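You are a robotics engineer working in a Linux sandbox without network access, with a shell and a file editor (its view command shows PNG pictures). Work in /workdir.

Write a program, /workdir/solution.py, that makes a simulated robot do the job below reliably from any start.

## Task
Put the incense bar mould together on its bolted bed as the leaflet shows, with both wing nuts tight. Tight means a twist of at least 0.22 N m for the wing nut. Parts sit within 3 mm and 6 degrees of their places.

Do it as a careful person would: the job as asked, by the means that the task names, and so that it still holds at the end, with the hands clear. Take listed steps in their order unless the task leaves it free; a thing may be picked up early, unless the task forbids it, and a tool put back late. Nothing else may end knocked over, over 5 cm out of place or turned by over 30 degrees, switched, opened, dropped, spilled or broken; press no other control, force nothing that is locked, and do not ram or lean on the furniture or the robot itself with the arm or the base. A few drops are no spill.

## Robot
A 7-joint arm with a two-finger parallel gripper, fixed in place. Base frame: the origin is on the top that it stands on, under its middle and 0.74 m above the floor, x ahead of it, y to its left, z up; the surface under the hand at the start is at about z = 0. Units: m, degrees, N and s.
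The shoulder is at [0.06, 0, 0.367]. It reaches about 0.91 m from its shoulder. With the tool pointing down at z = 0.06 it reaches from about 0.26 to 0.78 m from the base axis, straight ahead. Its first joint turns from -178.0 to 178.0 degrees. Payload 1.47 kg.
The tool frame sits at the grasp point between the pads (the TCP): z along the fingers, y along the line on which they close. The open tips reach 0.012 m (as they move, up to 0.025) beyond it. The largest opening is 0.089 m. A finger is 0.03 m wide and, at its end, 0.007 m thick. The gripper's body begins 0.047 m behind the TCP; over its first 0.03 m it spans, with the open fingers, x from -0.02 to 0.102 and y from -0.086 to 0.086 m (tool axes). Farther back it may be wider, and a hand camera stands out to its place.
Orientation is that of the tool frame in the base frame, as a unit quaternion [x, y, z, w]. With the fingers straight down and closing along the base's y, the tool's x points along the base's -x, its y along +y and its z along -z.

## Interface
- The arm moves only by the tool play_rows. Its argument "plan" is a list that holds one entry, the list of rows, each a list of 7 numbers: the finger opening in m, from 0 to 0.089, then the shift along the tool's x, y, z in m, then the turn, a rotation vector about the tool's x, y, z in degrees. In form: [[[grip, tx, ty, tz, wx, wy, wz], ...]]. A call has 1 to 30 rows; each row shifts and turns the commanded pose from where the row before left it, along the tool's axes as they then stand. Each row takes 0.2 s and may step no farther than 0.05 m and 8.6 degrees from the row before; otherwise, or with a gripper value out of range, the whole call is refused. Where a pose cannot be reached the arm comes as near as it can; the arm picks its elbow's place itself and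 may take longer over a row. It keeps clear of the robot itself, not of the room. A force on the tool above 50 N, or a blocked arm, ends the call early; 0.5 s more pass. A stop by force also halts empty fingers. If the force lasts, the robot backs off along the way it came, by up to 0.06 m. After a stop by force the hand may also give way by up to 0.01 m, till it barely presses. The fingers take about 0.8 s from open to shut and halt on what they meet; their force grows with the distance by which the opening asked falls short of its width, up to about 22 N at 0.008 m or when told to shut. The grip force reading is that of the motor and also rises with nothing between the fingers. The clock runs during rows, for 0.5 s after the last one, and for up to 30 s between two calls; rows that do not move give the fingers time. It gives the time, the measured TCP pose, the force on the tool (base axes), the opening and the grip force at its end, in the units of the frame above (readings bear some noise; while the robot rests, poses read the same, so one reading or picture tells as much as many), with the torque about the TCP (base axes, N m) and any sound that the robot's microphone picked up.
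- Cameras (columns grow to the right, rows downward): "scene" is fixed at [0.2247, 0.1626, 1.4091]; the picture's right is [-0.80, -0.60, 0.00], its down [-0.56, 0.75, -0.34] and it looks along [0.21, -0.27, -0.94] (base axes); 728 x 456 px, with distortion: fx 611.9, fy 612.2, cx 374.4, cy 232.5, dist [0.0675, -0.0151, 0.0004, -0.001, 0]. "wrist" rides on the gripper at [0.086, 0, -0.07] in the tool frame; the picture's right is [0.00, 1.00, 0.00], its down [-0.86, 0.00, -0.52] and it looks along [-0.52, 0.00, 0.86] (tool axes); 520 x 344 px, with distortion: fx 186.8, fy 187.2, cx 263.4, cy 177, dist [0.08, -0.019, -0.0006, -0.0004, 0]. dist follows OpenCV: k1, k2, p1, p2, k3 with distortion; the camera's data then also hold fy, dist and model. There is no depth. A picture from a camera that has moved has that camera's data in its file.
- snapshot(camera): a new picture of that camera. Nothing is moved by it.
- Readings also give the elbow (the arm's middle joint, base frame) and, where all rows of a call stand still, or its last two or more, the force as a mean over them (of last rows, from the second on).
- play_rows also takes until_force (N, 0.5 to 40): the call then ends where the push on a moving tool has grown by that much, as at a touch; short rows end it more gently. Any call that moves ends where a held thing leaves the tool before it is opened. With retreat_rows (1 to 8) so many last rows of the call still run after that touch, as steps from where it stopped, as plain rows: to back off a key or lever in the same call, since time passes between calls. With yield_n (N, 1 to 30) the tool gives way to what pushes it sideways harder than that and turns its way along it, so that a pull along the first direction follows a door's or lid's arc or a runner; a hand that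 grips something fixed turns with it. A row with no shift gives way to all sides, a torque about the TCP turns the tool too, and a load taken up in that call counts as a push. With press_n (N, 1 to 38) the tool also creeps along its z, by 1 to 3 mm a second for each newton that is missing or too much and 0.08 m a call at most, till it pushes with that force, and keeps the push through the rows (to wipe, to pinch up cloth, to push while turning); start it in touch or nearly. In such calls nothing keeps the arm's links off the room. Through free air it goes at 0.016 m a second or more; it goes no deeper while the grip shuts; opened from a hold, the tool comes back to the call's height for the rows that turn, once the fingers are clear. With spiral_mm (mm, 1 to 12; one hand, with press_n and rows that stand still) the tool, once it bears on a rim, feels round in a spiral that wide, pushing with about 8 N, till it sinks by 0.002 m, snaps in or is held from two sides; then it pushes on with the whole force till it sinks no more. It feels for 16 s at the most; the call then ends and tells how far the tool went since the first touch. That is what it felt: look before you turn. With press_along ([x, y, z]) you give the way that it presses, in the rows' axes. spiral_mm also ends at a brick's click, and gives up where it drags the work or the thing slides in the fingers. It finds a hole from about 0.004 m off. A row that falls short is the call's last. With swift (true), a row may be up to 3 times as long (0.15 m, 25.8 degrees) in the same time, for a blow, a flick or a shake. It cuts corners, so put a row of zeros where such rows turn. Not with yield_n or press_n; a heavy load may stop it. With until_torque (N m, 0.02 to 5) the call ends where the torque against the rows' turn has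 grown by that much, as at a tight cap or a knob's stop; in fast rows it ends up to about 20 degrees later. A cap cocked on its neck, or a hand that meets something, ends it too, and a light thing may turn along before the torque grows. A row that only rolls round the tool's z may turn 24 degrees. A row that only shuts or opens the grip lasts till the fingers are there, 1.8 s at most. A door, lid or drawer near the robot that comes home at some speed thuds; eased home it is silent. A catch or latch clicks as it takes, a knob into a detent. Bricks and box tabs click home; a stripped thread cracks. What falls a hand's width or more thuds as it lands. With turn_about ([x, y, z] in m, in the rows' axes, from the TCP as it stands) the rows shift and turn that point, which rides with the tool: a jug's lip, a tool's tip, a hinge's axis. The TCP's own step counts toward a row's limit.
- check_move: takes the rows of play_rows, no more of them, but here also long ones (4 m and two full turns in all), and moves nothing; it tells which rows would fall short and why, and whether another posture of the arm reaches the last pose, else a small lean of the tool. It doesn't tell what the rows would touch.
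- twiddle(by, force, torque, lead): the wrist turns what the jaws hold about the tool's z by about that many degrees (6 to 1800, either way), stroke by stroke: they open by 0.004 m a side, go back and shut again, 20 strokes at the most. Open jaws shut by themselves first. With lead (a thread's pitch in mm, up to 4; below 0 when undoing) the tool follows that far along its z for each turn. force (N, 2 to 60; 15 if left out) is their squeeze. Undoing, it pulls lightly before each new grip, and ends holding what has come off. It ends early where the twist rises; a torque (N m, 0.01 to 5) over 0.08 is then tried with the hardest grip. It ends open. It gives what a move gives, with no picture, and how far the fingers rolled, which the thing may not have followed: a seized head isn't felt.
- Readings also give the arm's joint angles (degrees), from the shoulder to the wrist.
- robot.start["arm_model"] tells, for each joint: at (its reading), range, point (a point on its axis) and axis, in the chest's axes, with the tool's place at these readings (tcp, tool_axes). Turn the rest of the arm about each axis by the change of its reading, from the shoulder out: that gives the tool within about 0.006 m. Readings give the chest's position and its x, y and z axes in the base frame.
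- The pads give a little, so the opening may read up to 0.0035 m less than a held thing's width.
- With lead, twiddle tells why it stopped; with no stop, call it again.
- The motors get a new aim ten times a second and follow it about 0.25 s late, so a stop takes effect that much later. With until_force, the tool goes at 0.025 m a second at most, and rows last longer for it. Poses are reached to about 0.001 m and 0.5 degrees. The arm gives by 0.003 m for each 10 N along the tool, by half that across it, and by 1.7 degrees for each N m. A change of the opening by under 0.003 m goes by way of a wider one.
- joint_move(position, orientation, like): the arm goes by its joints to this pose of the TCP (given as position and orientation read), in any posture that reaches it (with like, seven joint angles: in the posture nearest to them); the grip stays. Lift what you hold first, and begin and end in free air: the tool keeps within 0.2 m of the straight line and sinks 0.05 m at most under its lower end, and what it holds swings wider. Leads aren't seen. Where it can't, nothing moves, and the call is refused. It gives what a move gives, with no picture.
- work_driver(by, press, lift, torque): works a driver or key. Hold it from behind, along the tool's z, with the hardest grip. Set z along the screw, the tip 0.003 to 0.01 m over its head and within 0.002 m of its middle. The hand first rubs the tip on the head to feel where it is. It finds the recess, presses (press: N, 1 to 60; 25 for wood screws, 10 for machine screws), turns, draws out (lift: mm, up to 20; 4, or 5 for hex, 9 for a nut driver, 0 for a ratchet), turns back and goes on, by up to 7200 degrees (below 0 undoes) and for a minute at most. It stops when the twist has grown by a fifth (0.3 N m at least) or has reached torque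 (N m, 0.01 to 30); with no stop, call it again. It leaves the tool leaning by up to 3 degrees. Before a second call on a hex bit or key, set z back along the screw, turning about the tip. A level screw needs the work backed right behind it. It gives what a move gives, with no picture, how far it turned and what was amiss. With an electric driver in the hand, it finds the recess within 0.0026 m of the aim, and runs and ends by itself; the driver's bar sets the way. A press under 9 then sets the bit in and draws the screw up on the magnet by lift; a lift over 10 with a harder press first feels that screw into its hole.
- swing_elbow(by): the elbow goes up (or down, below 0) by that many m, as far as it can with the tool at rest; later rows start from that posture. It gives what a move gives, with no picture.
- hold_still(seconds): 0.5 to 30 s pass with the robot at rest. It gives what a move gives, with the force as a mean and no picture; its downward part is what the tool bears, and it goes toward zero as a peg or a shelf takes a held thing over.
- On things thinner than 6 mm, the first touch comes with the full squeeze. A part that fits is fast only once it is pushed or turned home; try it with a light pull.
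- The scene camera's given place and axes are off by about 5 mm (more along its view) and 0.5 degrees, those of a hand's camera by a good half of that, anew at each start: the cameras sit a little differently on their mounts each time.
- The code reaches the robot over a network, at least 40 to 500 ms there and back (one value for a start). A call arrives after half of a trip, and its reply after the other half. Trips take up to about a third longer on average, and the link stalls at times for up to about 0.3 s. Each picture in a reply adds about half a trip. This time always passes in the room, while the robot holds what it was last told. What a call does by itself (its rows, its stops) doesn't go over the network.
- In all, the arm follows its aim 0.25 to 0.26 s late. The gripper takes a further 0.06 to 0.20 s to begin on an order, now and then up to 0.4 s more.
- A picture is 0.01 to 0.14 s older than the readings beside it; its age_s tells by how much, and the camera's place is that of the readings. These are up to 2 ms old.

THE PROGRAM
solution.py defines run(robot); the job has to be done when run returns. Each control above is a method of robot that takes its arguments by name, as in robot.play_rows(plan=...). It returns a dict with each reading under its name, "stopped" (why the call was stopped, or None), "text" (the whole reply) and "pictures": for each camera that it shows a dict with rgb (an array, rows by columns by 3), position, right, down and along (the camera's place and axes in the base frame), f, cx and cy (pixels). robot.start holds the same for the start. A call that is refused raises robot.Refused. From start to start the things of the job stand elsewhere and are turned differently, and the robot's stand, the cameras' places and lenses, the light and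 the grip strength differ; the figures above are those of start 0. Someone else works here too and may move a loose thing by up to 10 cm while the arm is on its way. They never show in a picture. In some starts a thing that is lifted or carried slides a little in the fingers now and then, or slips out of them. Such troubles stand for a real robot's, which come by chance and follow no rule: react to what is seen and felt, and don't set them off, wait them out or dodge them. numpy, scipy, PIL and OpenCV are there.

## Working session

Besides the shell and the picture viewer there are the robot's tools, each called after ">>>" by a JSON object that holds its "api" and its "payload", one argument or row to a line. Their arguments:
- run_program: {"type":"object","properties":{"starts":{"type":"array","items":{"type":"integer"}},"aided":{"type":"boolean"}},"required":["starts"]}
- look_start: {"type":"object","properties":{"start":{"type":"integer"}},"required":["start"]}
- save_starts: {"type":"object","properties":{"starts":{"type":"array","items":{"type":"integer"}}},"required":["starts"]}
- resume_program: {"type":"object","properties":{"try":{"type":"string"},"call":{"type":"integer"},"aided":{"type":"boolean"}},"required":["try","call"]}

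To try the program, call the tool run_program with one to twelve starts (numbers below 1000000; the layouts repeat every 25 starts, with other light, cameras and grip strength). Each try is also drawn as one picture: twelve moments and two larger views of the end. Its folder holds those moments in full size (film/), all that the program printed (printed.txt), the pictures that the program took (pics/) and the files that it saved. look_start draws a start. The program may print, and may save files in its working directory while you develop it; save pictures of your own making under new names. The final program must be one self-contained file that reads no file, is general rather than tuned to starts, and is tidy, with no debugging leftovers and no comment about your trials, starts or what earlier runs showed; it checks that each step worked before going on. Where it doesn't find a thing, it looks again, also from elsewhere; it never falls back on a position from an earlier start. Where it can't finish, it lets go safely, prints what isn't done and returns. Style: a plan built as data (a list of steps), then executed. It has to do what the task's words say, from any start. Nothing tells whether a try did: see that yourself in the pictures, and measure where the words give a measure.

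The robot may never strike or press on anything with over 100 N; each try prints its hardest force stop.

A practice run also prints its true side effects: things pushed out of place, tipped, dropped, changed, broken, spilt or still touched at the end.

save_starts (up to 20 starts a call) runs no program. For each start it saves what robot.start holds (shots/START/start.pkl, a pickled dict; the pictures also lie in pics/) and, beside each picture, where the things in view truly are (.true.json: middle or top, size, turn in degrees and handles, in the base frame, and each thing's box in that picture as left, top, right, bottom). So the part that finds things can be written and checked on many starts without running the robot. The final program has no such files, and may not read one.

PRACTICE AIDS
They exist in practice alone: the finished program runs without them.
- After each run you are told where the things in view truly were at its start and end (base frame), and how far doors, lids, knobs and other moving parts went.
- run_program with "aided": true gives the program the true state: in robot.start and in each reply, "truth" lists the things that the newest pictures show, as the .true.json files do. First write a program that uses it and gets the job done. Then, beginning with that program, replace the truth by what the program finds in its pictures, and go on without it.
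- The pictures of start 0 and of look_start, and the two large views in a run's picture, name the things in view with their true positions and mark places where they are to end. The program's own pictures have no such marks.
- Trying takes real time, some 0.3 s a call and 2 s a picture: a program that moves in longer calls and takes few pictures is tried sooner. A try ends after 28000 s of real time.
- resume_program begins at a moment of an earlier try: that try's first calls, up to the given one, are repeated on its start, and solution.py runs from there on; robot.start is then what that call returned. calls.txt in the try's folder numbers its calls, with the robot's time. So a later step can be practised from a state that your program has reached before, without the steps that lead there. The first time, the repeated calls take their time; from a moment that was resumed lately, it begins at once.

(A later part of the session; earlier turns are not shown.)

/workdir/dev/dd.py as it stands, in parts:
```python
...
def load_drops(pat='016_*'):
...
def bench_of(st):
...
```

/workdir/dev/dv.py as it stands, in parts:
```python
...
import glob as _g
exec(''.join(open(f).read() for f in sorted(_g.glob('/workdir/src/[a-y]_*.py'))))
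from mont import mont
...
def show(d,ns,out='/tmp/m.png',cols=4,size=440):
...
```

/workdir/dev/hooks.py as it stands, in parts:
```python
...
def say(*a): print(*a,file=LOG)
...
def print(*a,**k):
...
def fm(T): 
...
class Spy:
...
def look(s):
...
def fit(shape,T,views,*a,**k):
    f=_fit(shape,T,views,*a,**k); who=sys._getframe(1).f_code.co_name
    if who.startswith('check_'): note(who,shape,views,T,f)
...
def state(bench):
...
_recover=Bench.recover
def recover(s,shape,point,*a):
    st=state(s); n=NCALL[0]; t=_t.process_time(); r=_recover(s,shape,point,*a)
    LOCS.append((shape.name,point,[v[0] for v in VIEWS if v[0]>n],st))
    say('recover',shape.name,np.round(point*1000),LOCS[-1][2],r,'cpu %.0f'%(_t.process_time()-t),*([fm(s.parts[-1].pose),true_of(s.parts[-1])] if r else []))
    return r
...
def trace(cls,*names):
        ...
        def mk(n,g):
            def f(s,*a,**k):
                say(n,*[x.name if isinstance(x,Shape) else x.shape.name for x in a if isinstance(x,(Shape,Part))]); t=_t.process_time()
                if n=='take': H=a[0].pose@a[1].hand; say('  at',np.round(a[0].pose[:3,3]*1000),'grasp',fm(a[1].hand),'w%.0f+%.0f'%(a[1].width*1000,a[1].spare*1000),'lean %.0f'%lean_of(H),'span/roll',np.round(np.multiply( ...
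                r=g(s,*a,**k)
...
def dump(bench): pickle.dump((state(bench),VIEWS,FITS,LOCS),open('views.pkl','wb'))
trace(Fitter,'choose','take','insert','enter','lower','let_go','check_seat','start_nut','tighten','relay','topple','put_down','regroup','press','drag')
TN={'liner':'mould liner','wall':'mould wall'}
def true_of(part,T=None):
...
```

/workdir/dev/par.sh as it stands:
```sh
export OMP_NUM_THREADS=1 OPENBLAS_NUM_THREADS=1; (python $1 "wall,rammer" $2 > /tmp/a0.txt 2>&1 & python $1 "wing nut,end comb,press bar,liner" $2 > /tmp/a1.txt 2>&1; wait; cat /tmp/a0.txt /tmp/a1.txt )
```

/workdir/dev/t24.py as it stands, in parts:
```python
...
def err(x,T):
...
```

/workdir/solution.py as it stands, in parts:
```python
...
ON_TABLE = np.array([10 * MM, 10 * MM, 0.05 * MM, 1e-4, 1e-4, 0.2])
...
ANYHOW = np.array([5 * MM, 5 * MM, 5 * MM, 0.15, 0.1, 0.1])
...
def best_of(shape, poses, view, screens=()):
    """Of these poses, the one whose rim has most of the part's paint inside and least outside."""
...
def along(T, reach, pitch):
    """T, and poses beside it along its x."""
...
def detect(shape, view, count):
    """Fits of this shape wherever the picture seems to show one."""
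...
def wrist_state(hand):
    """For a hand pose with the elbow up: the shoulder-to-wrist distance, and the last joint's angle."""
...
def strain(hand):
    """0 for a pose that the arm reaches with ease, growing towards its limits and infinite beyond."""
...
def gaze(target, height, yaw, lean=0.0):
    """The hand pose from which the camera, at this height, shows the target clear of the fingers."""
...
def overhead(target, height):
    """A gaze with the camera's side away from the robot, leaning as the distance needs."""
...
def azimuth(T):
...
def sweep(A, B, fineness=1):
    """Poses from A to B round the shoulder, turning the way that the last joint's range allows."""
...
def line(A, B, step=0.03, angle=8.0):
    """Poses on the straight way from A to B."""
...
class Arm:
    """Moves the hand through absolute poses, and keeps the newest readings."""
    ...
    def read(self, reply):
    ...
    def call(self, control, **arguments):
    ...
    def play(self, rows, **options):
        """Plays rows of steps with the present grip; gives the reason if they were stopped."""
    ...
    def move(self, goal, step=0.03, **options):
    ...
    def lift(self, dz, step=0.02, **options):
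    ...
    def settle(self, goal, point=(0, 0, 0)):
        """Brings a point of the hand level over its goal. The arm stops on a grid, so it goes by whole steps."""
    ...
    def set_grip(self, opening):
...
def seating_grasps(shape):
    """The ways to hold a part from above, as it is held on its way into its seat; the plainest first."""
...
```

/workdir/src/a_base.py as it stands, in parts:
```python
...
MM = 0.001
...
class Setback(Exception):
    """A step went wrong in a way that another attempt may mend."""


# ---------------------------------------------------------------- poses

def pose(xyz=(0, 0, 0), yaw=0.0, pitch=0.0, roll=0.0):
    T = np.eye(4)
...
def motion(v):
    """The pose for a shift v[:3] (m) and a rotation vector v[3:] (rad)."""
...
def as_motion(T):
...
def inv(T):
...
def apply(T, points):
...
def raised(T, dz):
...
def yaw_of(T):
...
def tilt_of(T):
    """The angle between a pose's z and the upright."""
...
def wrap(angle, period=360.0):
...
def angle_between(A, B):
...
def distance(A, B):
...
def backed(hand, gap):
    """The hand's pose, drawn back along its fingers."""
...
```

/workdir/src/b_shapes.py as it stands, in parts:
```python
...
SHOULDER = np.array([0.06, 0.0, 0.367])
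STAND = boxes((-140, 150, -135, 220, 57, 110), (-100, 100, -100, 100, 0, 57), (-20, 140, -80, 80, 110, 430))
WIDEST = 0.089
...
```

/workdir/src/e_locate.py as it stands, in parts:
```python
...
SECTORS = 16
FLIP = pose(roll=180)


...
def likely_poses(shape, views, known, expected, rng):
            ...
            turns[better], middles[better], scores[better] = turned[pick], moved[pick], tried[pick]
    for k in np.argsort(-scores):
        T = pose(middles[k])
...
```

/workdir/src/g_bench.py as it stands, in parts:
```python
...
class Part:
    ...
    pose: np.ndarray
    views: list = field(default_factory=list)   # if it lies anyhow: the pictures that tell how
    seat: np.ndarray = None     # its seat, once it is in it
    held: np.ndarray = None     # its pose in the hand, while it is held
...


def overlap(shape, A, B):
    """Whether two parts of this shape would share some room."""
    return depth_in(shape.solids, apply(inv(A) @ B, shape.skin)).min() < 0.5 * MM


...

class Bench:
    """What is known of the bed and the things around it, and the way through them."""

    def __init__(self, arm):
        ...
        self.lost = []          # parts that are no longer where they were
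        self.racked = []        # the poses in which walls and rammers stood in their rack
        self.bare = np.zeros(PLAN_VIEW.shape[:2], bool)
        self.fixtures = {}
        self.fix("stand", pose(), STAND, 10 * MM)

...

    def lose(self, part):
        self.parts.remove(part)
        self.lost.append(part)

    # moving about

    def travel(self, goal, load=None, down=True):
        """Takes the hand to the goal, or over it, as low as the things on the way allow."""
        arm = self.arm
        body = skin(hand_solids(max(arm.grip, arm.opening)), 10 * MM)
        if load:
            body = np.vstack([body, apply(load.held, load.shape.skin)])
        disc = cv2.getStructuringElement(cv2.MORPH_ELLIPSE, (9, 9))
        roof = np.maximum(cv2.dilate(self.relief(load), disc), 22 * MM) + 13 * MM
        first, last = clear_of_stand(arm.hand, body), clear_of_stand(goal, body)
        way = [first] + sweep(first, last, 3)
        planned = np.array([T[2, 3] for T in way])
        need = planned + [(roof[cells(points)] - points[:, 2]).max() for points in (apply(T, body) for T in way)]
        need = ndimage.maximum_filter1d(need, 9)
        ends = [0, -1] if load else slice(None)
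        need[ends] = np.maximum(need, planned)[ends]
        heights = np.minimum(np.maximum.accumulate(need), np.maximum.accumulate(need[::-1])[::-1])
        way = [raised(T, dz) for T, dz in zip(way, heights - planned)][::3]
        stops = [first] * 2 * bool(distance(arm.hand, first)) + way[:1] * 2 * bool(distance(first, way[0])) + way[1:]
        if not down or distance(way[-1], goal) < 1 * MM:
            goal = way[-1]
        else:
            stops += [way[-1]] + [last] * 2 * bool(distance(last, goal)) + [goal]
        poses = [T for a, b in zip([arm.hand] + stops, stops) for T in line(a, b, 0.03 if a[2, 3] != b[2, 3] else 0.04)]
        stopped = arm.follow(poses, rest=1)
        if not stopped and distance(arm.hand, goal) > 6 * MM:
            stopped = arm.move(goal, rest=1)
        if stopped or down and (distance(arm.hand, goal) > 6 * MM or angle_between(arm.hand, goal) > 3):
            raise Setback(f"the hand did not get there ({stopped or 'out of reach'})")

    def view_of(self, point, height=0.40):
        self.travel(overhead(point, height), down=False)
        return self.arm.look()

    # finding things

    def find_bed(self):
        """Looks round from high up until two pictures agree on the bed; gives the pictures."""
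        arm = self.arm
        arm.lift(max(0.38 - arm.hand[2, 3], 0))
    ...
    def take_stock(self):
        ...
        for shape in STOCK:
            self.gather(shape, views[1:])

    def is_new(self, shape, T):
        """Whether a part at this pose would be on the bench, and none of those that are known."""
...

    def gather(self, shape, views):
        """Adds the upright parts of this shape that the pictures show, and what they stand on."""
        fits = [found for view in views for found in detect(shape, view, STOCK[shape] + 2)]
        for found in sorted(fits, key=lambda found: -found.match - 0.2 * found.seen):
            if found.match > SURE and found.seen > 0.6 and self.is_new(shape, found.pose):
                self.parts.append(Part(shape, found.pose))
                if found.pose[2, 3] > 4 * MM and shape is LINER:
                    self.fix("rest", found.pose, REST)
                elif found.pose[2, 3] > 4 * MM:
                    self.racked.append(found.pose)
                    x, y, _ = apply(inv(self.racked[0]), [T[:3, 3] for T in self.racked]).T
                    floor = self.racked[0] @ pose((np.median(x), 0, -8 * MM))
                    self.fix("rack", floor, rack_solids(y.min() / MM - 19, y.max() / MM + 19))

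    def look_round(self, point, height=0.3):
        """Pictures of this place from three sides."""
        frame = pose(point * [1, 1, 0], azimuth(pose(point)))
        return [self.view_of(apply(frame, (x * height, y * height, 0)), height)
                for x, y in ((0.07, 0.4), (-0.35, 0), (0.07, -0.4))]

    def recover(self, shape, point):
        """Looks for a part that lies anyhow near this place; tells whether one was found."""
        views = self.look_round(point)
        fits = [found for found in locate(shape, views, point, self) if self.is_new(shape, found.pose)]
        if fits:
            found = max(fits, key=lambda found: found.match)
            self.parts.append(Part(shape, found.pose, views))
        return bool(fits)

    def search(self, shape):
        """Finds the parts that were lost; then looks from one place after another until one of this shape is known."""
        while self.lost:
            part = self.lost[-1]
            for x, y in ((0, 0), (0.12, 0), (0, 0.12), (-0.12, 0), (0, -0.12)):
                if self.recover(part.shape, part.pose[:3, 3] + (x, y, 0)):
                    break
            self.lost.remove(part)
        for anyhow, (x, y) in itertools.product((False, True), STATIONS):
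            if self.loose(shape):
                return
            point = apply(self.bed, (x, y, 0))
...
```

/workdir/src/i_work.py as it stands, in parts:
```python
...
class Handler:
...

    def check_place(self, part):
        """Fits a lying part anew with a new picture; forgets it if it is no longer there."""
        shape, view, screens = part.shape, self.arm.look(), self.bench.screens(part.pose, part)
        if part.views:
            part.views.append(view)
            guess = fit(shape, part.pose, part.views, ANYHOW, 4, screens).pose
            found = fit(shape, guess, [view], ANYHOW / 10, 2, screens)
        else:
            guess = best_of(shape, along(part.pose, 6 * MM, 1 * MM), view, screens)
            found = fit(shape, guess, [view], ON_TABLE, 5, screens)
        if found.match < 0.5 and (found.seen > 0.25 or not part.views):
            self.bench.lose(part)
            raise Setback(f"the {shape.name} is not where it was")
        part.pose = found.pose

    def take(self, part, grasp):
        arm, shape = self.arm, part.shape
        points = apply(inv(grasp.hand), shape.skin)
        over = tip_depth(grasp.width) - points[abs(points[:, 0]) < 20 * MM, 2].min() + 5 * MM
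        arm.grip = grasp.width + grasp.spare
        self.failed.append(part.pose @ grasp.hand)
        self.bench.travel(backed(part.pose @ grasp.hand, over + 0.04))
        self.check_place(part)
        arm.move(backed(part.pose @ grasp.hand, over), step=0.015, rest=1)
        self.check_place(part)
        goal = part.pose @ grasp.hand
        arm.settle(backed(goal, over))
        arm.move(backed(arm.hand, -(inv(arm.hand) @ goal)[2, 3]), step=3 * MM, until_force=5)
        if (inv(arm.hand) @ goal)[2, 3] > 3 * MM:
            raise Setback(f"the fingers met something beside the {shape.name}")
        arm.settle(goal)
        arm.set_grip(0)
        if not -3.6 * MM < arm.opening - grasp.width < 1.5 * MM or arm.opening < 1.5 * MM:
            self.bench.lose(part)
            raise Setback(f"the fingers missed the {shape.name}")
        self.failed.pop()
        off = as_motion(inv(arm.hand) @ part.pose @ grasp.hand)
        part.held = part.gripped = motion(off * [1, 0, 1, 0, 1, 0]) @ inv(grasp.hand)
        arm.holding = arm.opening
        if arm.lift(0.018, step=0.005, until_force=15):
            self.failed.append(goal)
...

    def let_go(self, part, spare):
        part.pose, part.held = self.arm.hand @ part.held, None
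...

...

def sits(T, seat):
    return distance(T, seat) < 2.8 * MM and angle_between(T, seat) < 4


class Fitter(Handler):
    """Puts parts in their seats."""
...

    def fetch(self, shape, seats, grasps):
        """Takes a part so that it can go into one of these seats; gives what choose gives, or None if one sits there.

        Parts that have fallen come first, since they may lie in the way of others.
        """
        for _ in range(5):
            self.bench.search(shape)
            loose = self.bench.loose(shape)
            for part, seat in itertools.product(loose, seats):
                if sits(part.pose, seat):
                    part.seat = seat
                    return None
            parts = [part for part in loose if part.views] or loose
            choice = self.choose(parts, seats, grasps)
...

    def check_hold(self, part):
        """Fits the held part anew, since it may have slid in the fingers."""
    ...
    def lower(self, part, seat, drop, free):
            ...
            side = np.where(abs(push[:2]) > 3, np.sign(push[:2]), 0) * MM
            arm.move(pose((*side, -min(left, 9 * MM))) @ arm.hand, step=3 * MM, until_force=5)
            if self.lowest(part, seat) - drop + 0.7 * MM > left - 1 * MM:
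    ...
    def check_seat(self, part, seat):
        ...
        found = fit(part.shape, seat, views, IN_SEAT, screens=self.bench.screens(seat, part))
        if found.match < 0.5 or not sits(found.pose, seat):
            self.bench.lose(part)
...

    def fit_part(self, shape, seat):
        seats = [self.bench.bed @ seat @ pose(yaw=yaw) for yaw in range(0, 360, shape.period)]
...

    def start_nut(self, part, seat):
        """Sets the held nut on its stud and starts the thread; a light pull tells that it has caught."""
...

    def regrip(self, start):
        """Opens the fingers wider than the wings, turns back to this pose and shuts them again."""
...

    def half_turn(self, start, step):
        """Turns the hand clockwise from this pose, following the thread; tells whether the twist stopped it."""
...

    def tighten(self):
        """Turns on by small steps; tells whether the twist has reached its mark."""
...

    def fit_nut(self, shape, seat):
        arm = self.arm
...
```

```bash
cd /workdir && cp -r src /tmp/src_bak1 && python - <<'E'
def sub(p,a,b):
    s=open(p).read(); assert s.count(a)==1,(p,a[:60],s.count(a)); open(p,'w').write(s.replace(a,b))
def cut(p,a,b,new):
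    s=open(p).read(); i=s.index(a); j=s.index(b,i) if b else len(s); open(p,'w').write(s[:i]+new+s[j:])
L='src/e_locate.py'
cut(L,'    for k in np.argsort(-scores):',None,'''    for k in np.argsort(-scores)[:24]:
        T = pose(middles[k])
        T[:3, :3] = turns[k]
        yield T @ pose(-shape.middle)


def plainest(shape, T):
    """Of the poses that look like T, the one that is most upright. A wall's top edge alone does not show its lean."""
    top = pose((0, 0, shape.size[2]))
    if shape.reversible and T[2, 2] < 0:
        T = T @ top @ pose(roll=180)
    if shape is WALL and abs(T[2, 1]) < 0.6:
        T = T @ top @ pose(roll=-np.degrees(np.arctan2(T[2, 1], T[2, 2]))) @ inv(top)
    return T


def absurdity(shape, T, things):
    """0 for a pose that rests on something; more, the deeper it is sunk in things or the higher it floats."""
    points = apply(T, shape.skin)
    depth = np.min([points[:, 2]] + [depth_in(solids, apply(inv(place), points)) for place, solids, _ in things], axis=0)
    return max(np.mean(depth < -2.5 * MM) - 0.08, 0) + np.clip((depth.min() - 4 * MM) / 0.05, 0, 0.3)
''')
sub(L,'FLIP = pose(roll=180)\n','')
A='src/a_base.py'
sub(A,'''another attempt may mend."""
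''','''another attempt may mend."""


class Impasse(Exception):
    """A step cannot be done."""
''')
B='src/b_shapes.py'
sub(B,"STAND = boxes((-140, 150, -135, 220, 57, 110), (-100, 100, -100, 100, 0, 57), (-20, 140, -80, 80, 110, 430))",
"STAND = boxes((-140, 150, -135, 220, 57, 110), (-100, 100, -100, 100, 0, 57))")
G='src/g_bench.py'
sub(G,'''    views: list = field(default_factory=list)   # if it lies anyhow: the pictures that tell how
''','''    fallen: bool = False
    views: list = field(default_factory=list)   # if it lies anyhow: the pictures that tell how
''')
sub(G,'''        self.racked = []        # the poses in which walls and rammers stood in their rack
''','''        self.phantoms = []      # poses at which a part seemed to lie, but did not
''')
cut(G,'    def travel(self','    # finding things','''    def travel(self, goal, load=None, down=True):
        """Takes the hand to the goal, or over it, as low as the things on the way allow.

        A load may come in lengthwise, if that keeps it lower than the straight way does.
        """
        arm = self.arm
        body = skin(hand_solids(max(arm.grip, arm.opening)), 8 * MM)
        if load:
            body = np.vstack([body, apply(load.held, load.shape.skin)])
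        disc = cv2.getStructuringElement(cv2.MORPH_ELLIPSE, (7, 7))
        roof = np.maximum(cv2.dilate(self.relief(load), disc), 22 * MM) + 11 * MM
        first, last = clear_of_stand(arm.hand, body), clear_of_stand(goal, body)
        routes = [[first, last]]
        if load:
            ahead = (last @ load.held)[:3, 0] * [1, 1, 0] * (load.shape.size[0] / 2 + 0.035)
            vias = [clear_of_stand(pose(side * ahead) @ last, body) for side in (1, -1)]
            routes += [[first, via, last] for via in vias if strain(via) < np.inf]
        way = min((over_roof(route, body, roof) for route in routes),
                  key=lambda way: sum(T[2, 3] ** 2 for T in way))
        if not load:
            way[-1] = raised(way[-1], max(last[2, 3] - way[-1][2, 3], 0))
        stops = [first] * 2 * bool(distance(arm.hand, first)) + way[:1] * 2 * bool(distance(first, way[0])) + way[1:]
        if not down or distance(way[-1], goal) < 1 * MM:
            goal = way[-1]
        else:
            stops += [way[-1]] + [last] * 2 * bool(distance(last, goal)) + [goal]
        poses = [T for a, b in zip([arm.hand] + stops, stops) for T in line(a, b, 0.02 if load else 0.036)]
        stopped = arm.follow(poses, rest=1)
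        if not stopped and distance(arm.hand, goal) > 6 * MM:
            stopped = arm.move(goal, rest=1)
        if stopped or down and (distance(arm.hand, goal) > 6 * MM or angle_between(arm.hand, goal) > 3):
            raise Setback(f"the hand did not get there ({stopped or 'out of reach'})")

    def view_of(self, point, height=0.40):
        self.travel(overhead(point, height), down=False)
        return self.arm.look()

''')
sub(G,'''        if not load:
            way[-1] = raised(way[-1], max(last[2, 3] - way[-1][2, 3], 0))
''','')
sub(G,'''class Bench:''','''def over_roof(route, body, roof):
    """Hand poses along this route that keep these points of the hand over the roof; they rise once and sink once."""
    way = route[:1] + [T for a, b in itertools.pairwise(route) for T in sweep(a, b, 3)]
    planned = np.array([T[2, 3] for T in way])
    need = planned + [(roof[cells(points)] - points[:, 2]).max() for points in (apply(T, body) for T in way)]
    need = np.maximum(ndimage.maximum_filter1d(need, 7), np.minimum(planned, planned[[0, -1]].min()))
    need[[0, -1]] = np.maximum(need, planned)[[0, -1]]
    heights = np.minimum(np.maximum.accumulate(need), np.maximum.accumulate(need[::-1])[::-1])
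    return [raised(T, dz) for T, dz in zip(way, heights - planned)][::3]


class Bench:''')
cut(G,'    def gather(self',None,'''    def gather(self, shape, views):
        """Adds the upright parts of this shape that the pictures show."""
        fits = [found for view in views for found in detect(shape, view, STOCK[shape] + 2)]
        for found in sorted(fits, key=lambda found: -found.match - 0.2 * found.seen):
            if found.match > SURE and found.seen > 0.6 and self.is_new(shape, found.pose):
                self.parts.append(Part(shape, found.pose))

    def add_supports(self):
        """Adds the liner's rest and the rack, which are known by the parts that stand on them."""
        liners, walls, rammers = ([part.pose for part in self.loose(shape) if part.pose[2, 3] > 4 * MM]
                                  for shape in (LINER, WALL, RAMMER))
        if liners:
            self.fix("rest", liners[0], REST)
        if walls:
            floor = pose(np.mean(walls, axis=0)[:3, 3] * [1, 1, 0], yaw_of(walls[0]))
            side = sum((inv(floor) @ T)[1, 3] for T in rammers)
            self.fix("rack", floor, rack_solids(-66 if side > 0 else -183, 66 if side < 0 else 183))

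    def look_round(self, point):
        """Pictures of this place from the left, from the robot's side and from the right."""
        views = []
        for bearing, lean in ((80, -3), (0, 32), (-80, -3)):
            ways = [(abs(yaw) / 20 + abs(tip) / 8, gaze(point, 0.28, azimuth(pose(point)) + bearing + yaw, lean + tip))
                    for yaw in (0, 20, -20, 40, -40) for tip in (0, 10, -10, -20, -35)]
            self.travel(min(ways, key=lambda way: way[0] + min(strain(way[1]), 99))[1], down=False)
            views.append(self.arm.look())
        return views

    def appraise(self, shape, T, views):
        """Fits a part that seems to lie at T; gives how credible that is, and the part."""
        screens = self.screens(T)
        found = fit(shape, plainest(shape, T), views, ANYHOW, 2.5, screens)
        part, merit = Part(shape, plainest(shape, found.pose), True, list(views)), found.match
        level = min(np.array([0, 12, 18]) * MM, key=lambda level: abs(level - found.pose[2, 3]))
        if tilt_of(found.pose) < 15 and abs(level - found.pose[2, 3]) < 3 * MM:
            upright = fit(shape, pose((*found.pose[:2, 3], level), yaw_of(found.pose)), views, ON_TABLE, 2.5, screens)
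            if upright.match > found.match - 0.04 and angle_between(upright.pose, found.pose) * shape.size[0] < 0.4:
                part = Part(shape, upright.pose, True)
        doubts = sum(distance(T, part.pose) < 8 * MM and angle_between(T, part.pose) < 20 for T in self.phantoms)
        merit -= absurdity(shape, part.pose, self.things()) + max(0.7 - found.seen, 0) + 0.15 * doubts
        return merit * self.is_new(shape, part.pose), part

    def recover(self, shape, expected):
        """Looks for a part that lies anyhow near this pose; tells whether one was found."""
        views = self.look_round(apply(expected, shape.middle) * [1, 1, 0] + [0, 0, 0.025])
        for part in self.loose(shape):
            found = fit(shape, part.pose, views, ANYHOW if part.views else ON_TABLE, 5, self.screens(part.pose, part))
            if found.match > SURE and found.seen > 0.6:
                part.pose = found.pose
        guesses = likely_poses(shape, views, self.parts, expected, self.rng)
        merit, part = max((self.appraise(shape, T, views) for T in guesses), key=lambda pair: pair[0])
        if merit > 0.55:
            self.parts.append(part)
        return merit > 0.55

    def find_lost(self):
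        """Looks for each lost part where it was last, and then all round there."""
        while self.lost:
            part = self.lost[-1]
            for x, y in ((0, 0), (0.12, 0), (0, 0.12), (-0.12, 0), (0, -0.12)):
                if self.recover(part.shape, pose((x, y, 0)) @ part.pose):
                    break
            self.lost.remove(part)

    def search(self, shape):
        """Looks from one place after another until a loose part of this shape is known."""
        for anyhow, (x, y) in itertools.product((False, True), STATIONS):
            if self.loose(shape):
                return
            place = self.bed @ pose((x, y, 0))
            self.recover(shape, place) if anyhow else self.gather(shape, [self.view_of(place[:3, 3])])
        if not self.loose(shape):
            raise Impasse(f"no {shape.name} is to be seen")
''')
sub(G,'''            self.gather(shape, views[1:])
''','''            self.gather(shape, views[1:])
        self.add_supports()
''')
sub(G,'''        self.fixtures = {}
''','''        self.rng = np.random.default_rng(0)
        self.fixtures = {}
''')
W='src/i_work.py'
cut(W,'    def check_place(self','    def let_go(self','''    def check_place(self, part):
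        """Fits a lying part anew with a new picture; forgets it if it is no longer there."""
        shape, view, screens = part.shape, self.arm.look(), self.bench.screens(part.pose, part)
        if part.views:
            part.views.append(view)
            guess = plainest(shape, fit(shape, part.pose, part.views, ANYHOW, 4, screens).pose)
            found = fit(shape, guess, [view], ANYHOW / 10, 2, screens)
        else:
            guesses = part.pose, best_of(shape, along(part.pose, 6 * MM, 1 * MM), view, screens)
            found = max((fit(shape, T, [view], ON_TABLE, 5, screens) for T in guesses), key=lambda found: found.match)
        if found.match < (0.4 if part.fallen else 0.5) and (found.seen > 0.25 or not part.views):
            self.bench.lose(part, phantom=True)
            raise Setback(f"the {shape.name} is not where it was")
        part.pose = found.pose

    def grip(self, part, grasp):
        """Goes to a part, looking at it on the way, and shuts the fingers on it."""
        arm, shape, goal = self.arm, part.shape, part.pose @ grasp.hand
        points = apply(inv(grasp.hand), shape.skin)
        over = tip_depth(grasp.width) - points[abs(points[:, 0]) < 20 * MM, 2].min() + 5 * MM
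        arm.grip = grasp.width + grasp.spare
        if part.views:      # its pose is less sure, so the fingers open as wide as there is room
            clouds = self.bench.clouds(goal, part)
            arm.grip = max([arm.grip] + [wide for wide in arm.grip + np.array([4, 8, 14]) * MM if wide < WIDEST
                                         and gaps(hand_solids(wide), goal, clouds).min() > 2 * MM])
        self.failed.append(goal)
        self.bench.travel(backed(goal, over + 0.04))
        self.check_place(part)
        arm.move(backed(part.pose @ grasp.hand, over), step=0.015, rest=1)
        self.check_place(part)
        goal = part.pose @ grasp.hand
        arm.settle(backed(goal, over))
        arm.move(backed(arm.hand, -(inv(arm.hand) @ goal)[2, 3]), step=3 * MM, until_force=5)
        if (inv(arm.hand) @ goal)[2, 3] > 3 * MM:
            raise Setback(f"the fingers met something beside the {shape.name}")
        arm.settle(goal)
        arm.set_grip(0)
        if not -3.6 * MM < arm.opening - grasp.width < 1.5 * MM or arm.opening < 1.5 * MM:
            self.bench.lose(part, phantom=arm.opening < 1.5 * MM)
            raise Setback(f"the fingers missed the {shape.name}")
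        self.failed.pop()
        off = as_motion(inv(arm.hand) @ part.pose @ grasp.hand)
        part.held = part.gripped = motion(off * [1, 0, 1, 0, 1, 0]) @ inv(grasp.hand)
        arm.holding = arm.opening

    def take(self, part, grasp):
        self.grip(part, grasp)
        if self.arm.lift(0.018, step=0.005, until_force=15):
            self.failed.append(part.pose @ grasp.hand)
            self.let_go(part, grasp.spare)
            self.bench.lose(part)
            raise Setback(f"the {part.shape.name} is stuck")

''')
sub(G,'''    def lose(self, part):
        self.parts.remove(part)
        self.lost.append(part)
''','''    def lose(self, part, phantom=False):
        self.parts.remove(part)
        self.lost.append(part)
        self.phantoms += [part.pose] * phantom
''')
cut(W,'def sits(T, seat)','class Fitter','''def turns_of(shape, seat):
    """The poses in which a part may sit in this seat."""
    return [seat @ pose(yaw=yaw) for yaw in range(0, 360, shape.period)]


def sits(shape, T, seat):
    return any(distance(T, seat) < 2.8 * MM and angle_between(T, seat) < 4 for seat in turns_of(shape, seat))


def on_stud(T, seat):
    """Whether a nut is on the stud of this seat, at any height."""
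    x, y, z = (inv(seat) @ T)[:3, 3]
    return np.hypot(x, y) < 3 * MM and z > -3 * MM and tilt_of(T) < 12


''')
cut(W,'    def fetch(self','    def check_hold','''    def fetch(self, shape, seats, grasps):
        """Takes a part so that it can go into one of these seats, and gives what choose gives.

        If none lies right for that, it lays one anew and gives None. Parts that have fallen come
        first, since they may be in the way of others.
        """
        self.bench.search(shape)
        parts = [part for part in self.bench.loose(shape) if part.fallen] or self.bench.loose(shape)
        choice = self.choose(parts, seats, grasps)
        self.take(*choice[:2]) if choice else self.relay(parts)
        return choice

''')
sub(W,'-min(left, 9 * MM))) @ arm.hand, step=3 * MM, until_force=5)','-min(left, 9 * MM))) @ arm.hand, step=2 * MM, until_force=5)')
sub(W,'not sits(found.pose, seat)','not sits(part.shape, found.pose, seat)')
cut(W,'    def fit_part(self','    def regrip(self','''    def vacant(self, shape, seats):
        """Those of these seats that are still empty. A part that has fallen right into one may stay there."""
        self.bench.find_lost()
        for part, seat in itertools.product(self.bench.loose(shape), seats):
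            if shape is not NUT and sits(shape, part.pose, seat):
                part.seat = seat
        taken = [part.seat for part in self.bench.parts if part.shape is shape and part.seat is not None]
        return [seat for seat in seats if not any(distance(seat, other) < 1 * MM for other in taken)]

    def fill(self, step):
        """Does a step of the plan: fills its seats, one after the other."""
        seats = [self.bench.bed @ seat for seat in step.seats]
        for _ in range(len(seats) + 5):
            vacant = self.vacant(step.shape, seats)
            if not vacant:
                return
            step.method(self, step.shape, vacant[0])
        raise Setback(f"the {step.shape.name} does not come to stand upright")

    def fit_part(self, shape, seat):
        choice = self.fetch(shape, turns_of(shape, seat), seating_grasps(shape))
        if choice:
            part, grasp, seat, drop = choice
            self.insert(part, seat, drop)
            if shape is COMB:   # to the outer end of its play, which leaves most room for the walls
                self.arm.move(pose(-1.3 * MM * seat[:3, 1]) @ self.arm.hand, step=0.5 * MM, until_force=5)
            self.let_go(part, grasp.spare)
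            self.check_seat(part, seat)

    # wing nuts

    def caught(self):
        """Whether a light pull shows that the held nut is on its thread."""
        return bool(self.arm.lift(5 * MM, step=1 * MM, until_force=5))

    def start_nut(self, part, start):
        """Sets the held nut on its stud and starts the thread; start is the hand's pose for a nut in its seat."""
        arm = self.arm
        for nudge in NUDGES:
            aim = pose(np.r_[nudge, NUT.entry + 6] * MM) @ start @ inv(part.held @ self.nut_grasp.hand)
            self.bench.travel(aim, part)
            arm.settle(aim, part.held[:3, 3])
            arm.lift(-12 * MM, step=1.5 * MM, until_force=4)
            arm.play([[0, 0, 0, 0, 0, 15]] * 12, press_n=5)
            if self.caught():
                return
        raise Setback("the wing nut does not catch its thread")

''')
sub(W,'''start is the hand's pose for a nut in its seat."""''','''half a turn is enough."""''')
sub(W,'''def start_nut(self, part, start):''','''def start_nut(self, part, seat):''')
sub(W,'''pose(np.r_[nudge, NUT.entry + 6] * MM) @ start @ inv(part.held @ self.nut_grasp.hand)''','''seat @ pose(np.r_[nudge, NUT.entry + 6] * MM) @ inv(part.held)''')
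cut(W,'    def half_turn(self','    def tighten(self','''    def turn_on(self, start, step):
        """Turns clockwise, following the thread, to half a turn from start; tells whether the twist stopped it."""
        angles = np.arange(180, wrap(yaw_of(inv(start) @ self.arm.hand) - 90) + 93, -step)[::-1]
        return self.arm.follow([start @ pose((0, 0, PITCH * angle / 360), angle) for angle in angles], until_torque=0.15)

''')
cut(W,'    def fit_nut(self',None,'''    def screw_down(self, start, height):
        """Turns the held nut, which is this high over its seat, stroke by stroke until it is tight."""
        for stroke in range(19):
            hand = raised(start, max(height - PITCH * stroke / 2, 0))
            if stroke:
                self.regrip(hand)
            for _ in range(3):
                if not self.turn_on(hand, 22.5 if hand[2, 3] - start[2, 3] > 2 * MM else 12):
                    break
                if self.tighten():
                    return
        raise Setback("the wing nut does not come tight")

    def fit_nut(self, shape, seat):
        arm, bench = self.arm, self.bench
        seat = pose(seat[:3, 3], azimuth(seat) + 90)
        grasps = [grasp for grasp in seating_grasps(shape) if grasp.cost == 0]
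        part = next((part for part in bench.loose(shape) if on_stud(part.pose, seat)), None)
        if part:
            part.pose, part.views = pose((*seat[:2, 3], part.pose[2, 3]), yaw_of(part.pose)), []
            grasp = min(grasps, key=lambda grasp: abs(wrist_state(part.pose @ grasp.hand)[1]))
            self.grip(part, grasp)
            height = part.pose[2, 3] - seat[2, 3] if self.caught() else None
        else:
            choice = self.fetch(shape, [raised(seat, THREAD)], grasps)
            if not choice:
                return
            part, grasp, height = *choice[:2], None
        seat = min(turns_of(shape, seat), key=lambda seat: wrist_state(seat @ grasp.hand)[1])
        if height is None:
            self.start_nut(part, seat)
        part.pose, part.held = seat, None
        try:
            self.screw_down(seat @ grasp.hand, THREAD if height is None else height)
        except Setback:
            bench.lose(part)
            raise
        seat = pose(seat[:3, 3], yaw_of(arm.hand))
        arm.set_grip(0.03)
        self.check_seat(part, seat)


# ---------------------------------------------------------------- the job

@dataclass
class Step:
    title: str
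    shape: Shape
    seats: list
    method: callable = Fitter.fit_part


def seat_at(x, y, z, yaw=0):
    """A pose on the bed, whose origin is under its middle and whose x runs along it."""
    return pose(np.array([x, y, z]) * MM, yaw)


PLAN = [Step("the liner on the pins", LINER, [seat_at(0, 0, 12)]),
        Step("the end combs, teeth inwards", COMB, [seat_at(95, 0, 18, 90), seat_at(-95, 0, 18, -90)]),
        Step("the walls in the slots", WALL, [seat_at(0, y, 18) for y in (-9, 9, -27, 27)]),
        Step("the rammers between the walls", RAMMER, [seat_at(0, y, 18) for y in (-18, 18, 0)]),
        Step("the press bar on the studs", BAR, [seat_at(0, 0, 75.7, 90)]),
        Step("the wing nuts, tight", NUT, [seat_at(0, y, 87.7) for y in (56, -56)], Fitter.fit_nut)]
ATTEMPTS = 12


def persist(fitter, action, *arguments):
    """Tries an action, and again after each setback."""
    for attempt in range(ATTEMPTS):
        try:
            if attempt:
                fitter.regroup()
            return action(*arguments)
        except Setback as setback:
            print(f"Setback: {setback}.")
    raise Impasse("there were too many setbacks")
''')
E
cat > src/z_run.txt <<'E'


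def withdraw(fitter):
    """Leaves the hand empty, open and clear of everything."""
    fitter.regroup()
    fitter.arm.grip = WIDEST / 2
    fitter.arm.lift(max(0.25 - fitter.arm.hand[2, 3], 0), rest=2)


def run(robot):
    arm = Arm(robot)
    fitter = Fitter(arm, Bench(arm))
    to_do = list(PLAN)
    try:
        persist(fitter, fitter.bench.take_stock)
        while to_do:
            persist(fitter, fitter.fill, to_do[0])
            print(f"Done: {to_do.pop(0).title}.")
    except Impasse as impasse:
        print(f"Stopped, since {impasse}. Not done: {'; '.join(step.title for step in to_do)}.")
    try:
        persist(fitter, withdraw, fitter)
    except Impasse:
        print("The hand could not be drawn clear.")
E
python - <<'E'
p='/workdir/dev/hooks.py'; s=open(p).read()
s=s.replace("""def recover(s,shape,point,*a):
    st=state(s); n=NCALL[0]; t=_t.process_time(); r=_recover(s,shape,point,*a)
    LOCS.append((shape.name,point,[v[0] for v in VIEWS if v[0]>n],st))
    say('recover',shape.name,np.round(point*1000),LOCS[-1][2],r,'cpu %.0f'%(_t.process_time()-t),*([fm(s.parts[-1].pose),true_of(s.parts[-1])] if r else []))""",
"""MERITS=[]
_appraise=Bench.appraise
def appraise(s,*a):
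    r=_appraise(s,*a); MERITS.append(r[0]); return r
Bench.appraise=appraise
def recover(s,shape,T,*a):
    st=state(s); n=NCALL[0]; t=_t.process_time(); MERITS.clear(); r=_recover(s,shape,T,*a); p=s.parts[-1]
    LOCS.append((shape.name,T,[v[0] for v in VIEWS if v[0]>n],st,p.pose if r else None))
    say('recover',shape.name,np.round(T[:3,3]*1000),LOCS[-1][2],r,'m%.2f'%max(MERITS),'cpu %.0f'%(_t.process_time()-t),*([np.round(apply(inv(s.bed),p.pose[:3,3])*1000),'up',np.round(p.pose[2,:3],1),'snap' if not p.views else '',true_of(p)] if r else []))""")
s=s.replace("if n=='take':","if n=='grip':").replace("'choose','take',","'choose','fit_part','fit_nut','grip',")
s=s.replace("who=sys._getframe(1).f_code.co_name","who=sys._getframe(1).f_code.co_name; who=sys._getframe(3).f_code.co_name if who=='<genexpr>' else who")
s=s.replace("who=sys._getframe(3)","who=sys._getframe(2)")
open(p,'w').write(s)
E
cat > dev/tail1.py <<'E'
_run=run; BENCH=[]
_init=Bench.__init__
def init(s,*a): _init(s,*a); BENCH.append(s)
Bench.__init__=init
def run(robot):
    try: _run(Spy(robot))
    except Exception: print(traceback.format_exc())
    finally: dump(BENCH[0])
E
cat > dev/force.py <<'E'
# practice only: lets go of carried parts now and then
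_travel=Bench.travel; FORCED={}
def travel(s,goal,load=None,down=True):
    arm=s.arm
    if not hasattr(s,'frng'): s.frng=np.random.default_rng(int(VIEWS[0][1].sum()))
    if load is None or sys._getframe(1).f_code.co_name not in ('insert','start_nut') or FORCED.get(load.shape.name,0)>=FMAX.get(load.shape.name,1) or s.frng.random()>FP or distance(arm.hand,goal)<.03:
        return _travel(s,goal,load,down)
    FORCED[load.shape.name]=FORCED.get(load.shape.name,0)+1
    def follow(poses,rest=0,**o):
        steps=[as_motion(inv(a)@b) for a,b in zip([arm.hand]+poses,poses)]
        n=int(s.frng.uniform(.1,1)*len(steps)); say('FORCED DROP',load.shape.name,n,len(steps))
        rows=[[0. if i<n else min(arm.opening+.008,.089),*map(float,v[:3]),*map(float,np.degrees(v[3:]))] for i,v in enumerate(steps)][:n+2]
        for k in range(0,len(rows),30): arm.read(arm.call('play_rows',plan=[rows[k:k+30]]))
        arm.grip=rows[-1][0]; arm.holding=0; arm.play([np.zeros(6)]*2)
        load.pose,load.held=arm.hand@load.held,None; s.lose(load)
        raise Setback('forced drop')
    arm.follow=follow
    try: _travel(s,goal,load,down)
    finally: del arm.follow
Bench.travel=travel
FP=.5; FMAX={'wall':2,'rammer':1}
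E
cat > mk.sh <<'E'
#!/bin/sh
cd /workdir; cat src/[a-y]_*.py src/z_run.txt "$@" > solution.py; (cd /tmp; PYTHONPATH=$PYTHONPATH:/workdir python -B -c "import solution")
E
./mk.sh dev/hooks.py dev/force.py dev/tail1.py
cat > dev/t26.py <<'E'
exec(open('/workdir/dev/t24.py').read().split("\nif __name__")[0])
D=[x for x in load_drops() if x['name'] in sys.argv[1].split(',')]
for x in D:
    b=bench_of(x['st']); sh=x['shape']; t0=time.time(); V=x['V']
    C=sorted([b.appraise(sh,T,V) for T in likely_poses(sh,V,b.parts,x['pose'],np.random.default_rng(0))],key=lambda c:-c[0]); t1=time.time()
    E=[err(x,p.pose) for s,p in C]; ok=[k for k,e in enumerate(E) if e[0]<5 and abs(e[1])<30]
    print(x['id'],sh.name[:4],'t%d'%x['truth']['tilt'],'%.0fs'%(t1-t0),'%.2f e%.1f %.0f'%(C[0][0],*E[0]),'' if C[0][1].views else 'snap',('| ok #%d %.2f e%.1f %.0f'%(ok[0],C[ok[0]][0],*E[ok[0]])) if ok and ok[0] else '' if ok else '| NONE',flush=True)
E
sh dev/par.sh dev/t26.py
```

```text
15.2 wall t24 10s 0.00 e5.1 -22  | NONE
16.0 wall t0 9s 1.00 e1.0 0 snap 
16.1 wall t15 8s 0.99 e58.7 -15 snap | ok #4 0.99 e1.2 -0
16.2 wall t10 7s 1.00 e1.0 -0  
16.3 ramm t0 11s 0.93 e0.9 0 snap 
17.2 wall t23 10s 0.47 e3.6 15  
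17.3 wall t18 7s 0.97 e63.0 64  | NONE
17.4 ramm t90 8s 1.00 e0.8 -2  
17.5 ramm t53 8s 1.00 e283.9 36  | ok #2 0.60 e1.0 -1
18.0 ramm t90 10s 1.00 e1.5 -2  
18.1 ramm t0 13s 0.98 e0.8 0  
19.0 wall t16 9s 0.95 e0.5 -1  
19.1 wall t17 10s 0.96 e1.3 -3  
19.2 ramm t90 11s 0.98 e1.0 -2  
19.3 ramm t90 11s 1.00 e1.6 -1  
19.4 ramm t121 12s 0.92 e1.9 -1  
20.0 wall t10 11s 1.00 e1.1 0  
20.1 wall t0 11s 1.00 e59.7 10  | ok #2 1.00 e1.4 0
20.2 ramm t0 17s 0.67 e1.0 0 snap 
20.3 ramm t11 13s 0.73 e1.3 -0  
20.4 ramm t0 13s 0.96 e26.1 10  | NONE
21.1 wall t18 10s 0.00 e3.8 -18  
21.2 wall t41 10s 0.00 e80.4 -41  | ok #4 0.00 e0.5 -1
21.3 wall t90 10s 1.00 e82.9 -4  | ok #21 1.00 e1.4 -1
21.4 ramm t72 11s 0.96 e0.6 -1  
22.3 wall t90 11s 0.95 e1.2 -1  
22.4 wall t0 11s 1.00 e1.0 0 snap 
22.5 ramm t104 10s 0.99 e1.7 -2  
23.0 wall t14 8s 0.97 e0.3 -0  
23.1 wall t94 8s 0.94 e0.5 1  
23.2 ramm t103 10s 0.00 e1.7 -3  
23.3 ramm t73 9s 0.94 e1.5 -1  
24.2 wall t89 8s 0.57 e0.9 0  
24.3 ramm t99 9s 0.93 e0.4 -2  
15.0 line t5 12s 1.00 e0.9 0  
15.1 end  t90 7s 1.00 e1.5 -1  
15.3 wing t0 7s 0.99 e1.0 0 snap 
16.4 pres t0 10s 0.99 e1.2 0 snap 
16.5 wing t0 8s 0.99 e1.2 0 snap 
16.6 wing t0 8s 0.99 e1.7 0 snap 
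17.0 line t6 11s 1.00 e0.8 -0  
17.1 end  t12 11s 0.97 e0.9 0  
17.6 pres t5 9s 0.92 e1.3 -0  
17.7 wing t0 8s 0.99 e0.9 12  
18.2 pres t0 12s 0.99 e1.5 0 snap 
18.3 wing t80 9s 0.44 e4.8 -38  | ok #23 -0.70 e2.1 12
18.4 wing t0 10s 1.00 e1.4 0 snap 
19.5 pres t159 10s 0.97 e1.8 0  
19.6 wing t90 9s 0.96 e0.6 2  
20.5 pres t180 14s 1.00 e1.1 0 snap 
20.6 wing t0 11s 1.00 e1.3 0 snap 
21.0 end  t90 11s 0.97 e1.2 -0  
21.5 pres t0 13s 0.99 e0.8 0 snap 
21.6 wing t0 11s 0.99 e0.9 0 snap 
21.7 wing t65 10s 0.98 e82.1 -65 snap | NONE
22.0 line t16 9s 1.00 e1.6 -0  
22.1 end  t54 9s 0.82 e2.3 1  
22.2 end  t0 10s 0.90 e191.2 56  | NONE
22.6 wing t0 10s 0.97 e1.4 0 snap 
22.7 wing t0 9s 0.96 e0.8 0 snap 
23.4 pres t0 10s 0.99 e0.6 0 snap 
24.0 end  t15 11s 0.96 e0.7 1  
24.1 end  t90 10s 0.99 e0.8 -1  
24.4 pres t0 10s 0.99 e1.0 0 snap 
24.5 wing t180 7s 0.83 e1.4 -3  
24.6 wing t0 8s 1.00 e1.2 0 snap 
```

```bash
cd /workdir && cat > dev/ed.py <<'E'
def sub(p,a,b):
    p='/workdir/src/'+p; s=open(p).read(); assert s.count(a)==1,(p,a[:60],s.count(a)); open(p,'w').write(s.replace(a,b))
def cut(p,a,b,new):
    p='/workdir/src/'+p; s=open(p).read(); i=s.index(a); j=s.index(b,i) if b else len(s); open(p,'w').write(s[:i]+new+s[j:])
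A,B,C,D,L,F,G,H,W,Z='a_base.py b_shapes.py c_view.py d_fit.py e_locate.py f_arm.py g_bench.py h_grasp.py i_work.py z_run.txt'.split()
E
python - <<'E'
exec(open('dev/ed.py').read())
sub(G,'''    """Whether two parts of this shape would share some room."""
    return depth_in(shape.solids, apply(inv(A) @ B, shape.skin)).min() < 0.5 * MM
''','''    """Whether two parts of this shape would share more room than they do by touching."""
    return np.mean(depth_in(shape.solids, apply(inv(A) @ B, shape.skin * [1, 0, 1])) < 0.5 * MM) > 0.15
''')
sub(G,'shape.size[0] < 0.4:','shape.size[0] < 0.6:')
sub(G,'def look_round(self, point):','def look_round(self, point, height):')
sub(G,'gaze(point, 0.28, azimuth','gaze(point, height, azimuth')
sub(G,'def recover(self, shape, expected):','def recover(self, shape, expected, height=0.28):')
sub(G,'* [1, 1, 0] + [0, 0, 0.025])','* [1, 1, 0] + [0, 0, 0.025], height)')
sub(G,'''            for x, y in ((0, 0), (0.12, 0), (0, 0.12), (-0.12, 0), (0, -0.12)):
                if self.recover(part.shape, pose((x, y, 0)) @ part.pose):
''','''            for x, y, height in [(0, 0, 0.28), (0, 0, 0.2), *circle(0, 0, 0.12, 0.25, 5)[1:]]:
                if self.recover(part.shape, pose((x, y, 0)) @ part.pose, height):
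''')
sub(W,'''        choice = self.choose(parts, seats, grasps)
''','''        choice = self.choose([part for part in parts if not (shape is NUT and part.views)], seats, grasps)
''')
E
./mk.sh dev/hooks.py dev/force.py dev/tail1.py; sed -i "s/if x\['name'\] in sys.argv\[1\].split(',')\]/if x['name'] in sys.argv[1].split(',') or x['id'] in sys.argv[1].split(',')]/" dev/t26.py; python dev/t26.py 15.2,21.1,21.2,23.2,17.2,17.7
```

```text
15.2 wall t24 14s 0.00 e5.1 -22  | NONE
17.2 wall t23 13s 0.96 e6.5 -23  | ok #16 0.47 e3.6 15
17.7 wing t0 11s 0.99 e0.9 12  
21.1 wall t18 11s 0.90 e3.8 -18  
21.2 wall t41 10s 0.99 e80.5 -41  | ok #12 0.52 e0.3 -1
23.2 ramm t103 12s 0.79 e31.6 -14  | ok #9 0.00 e1.7 -3
```

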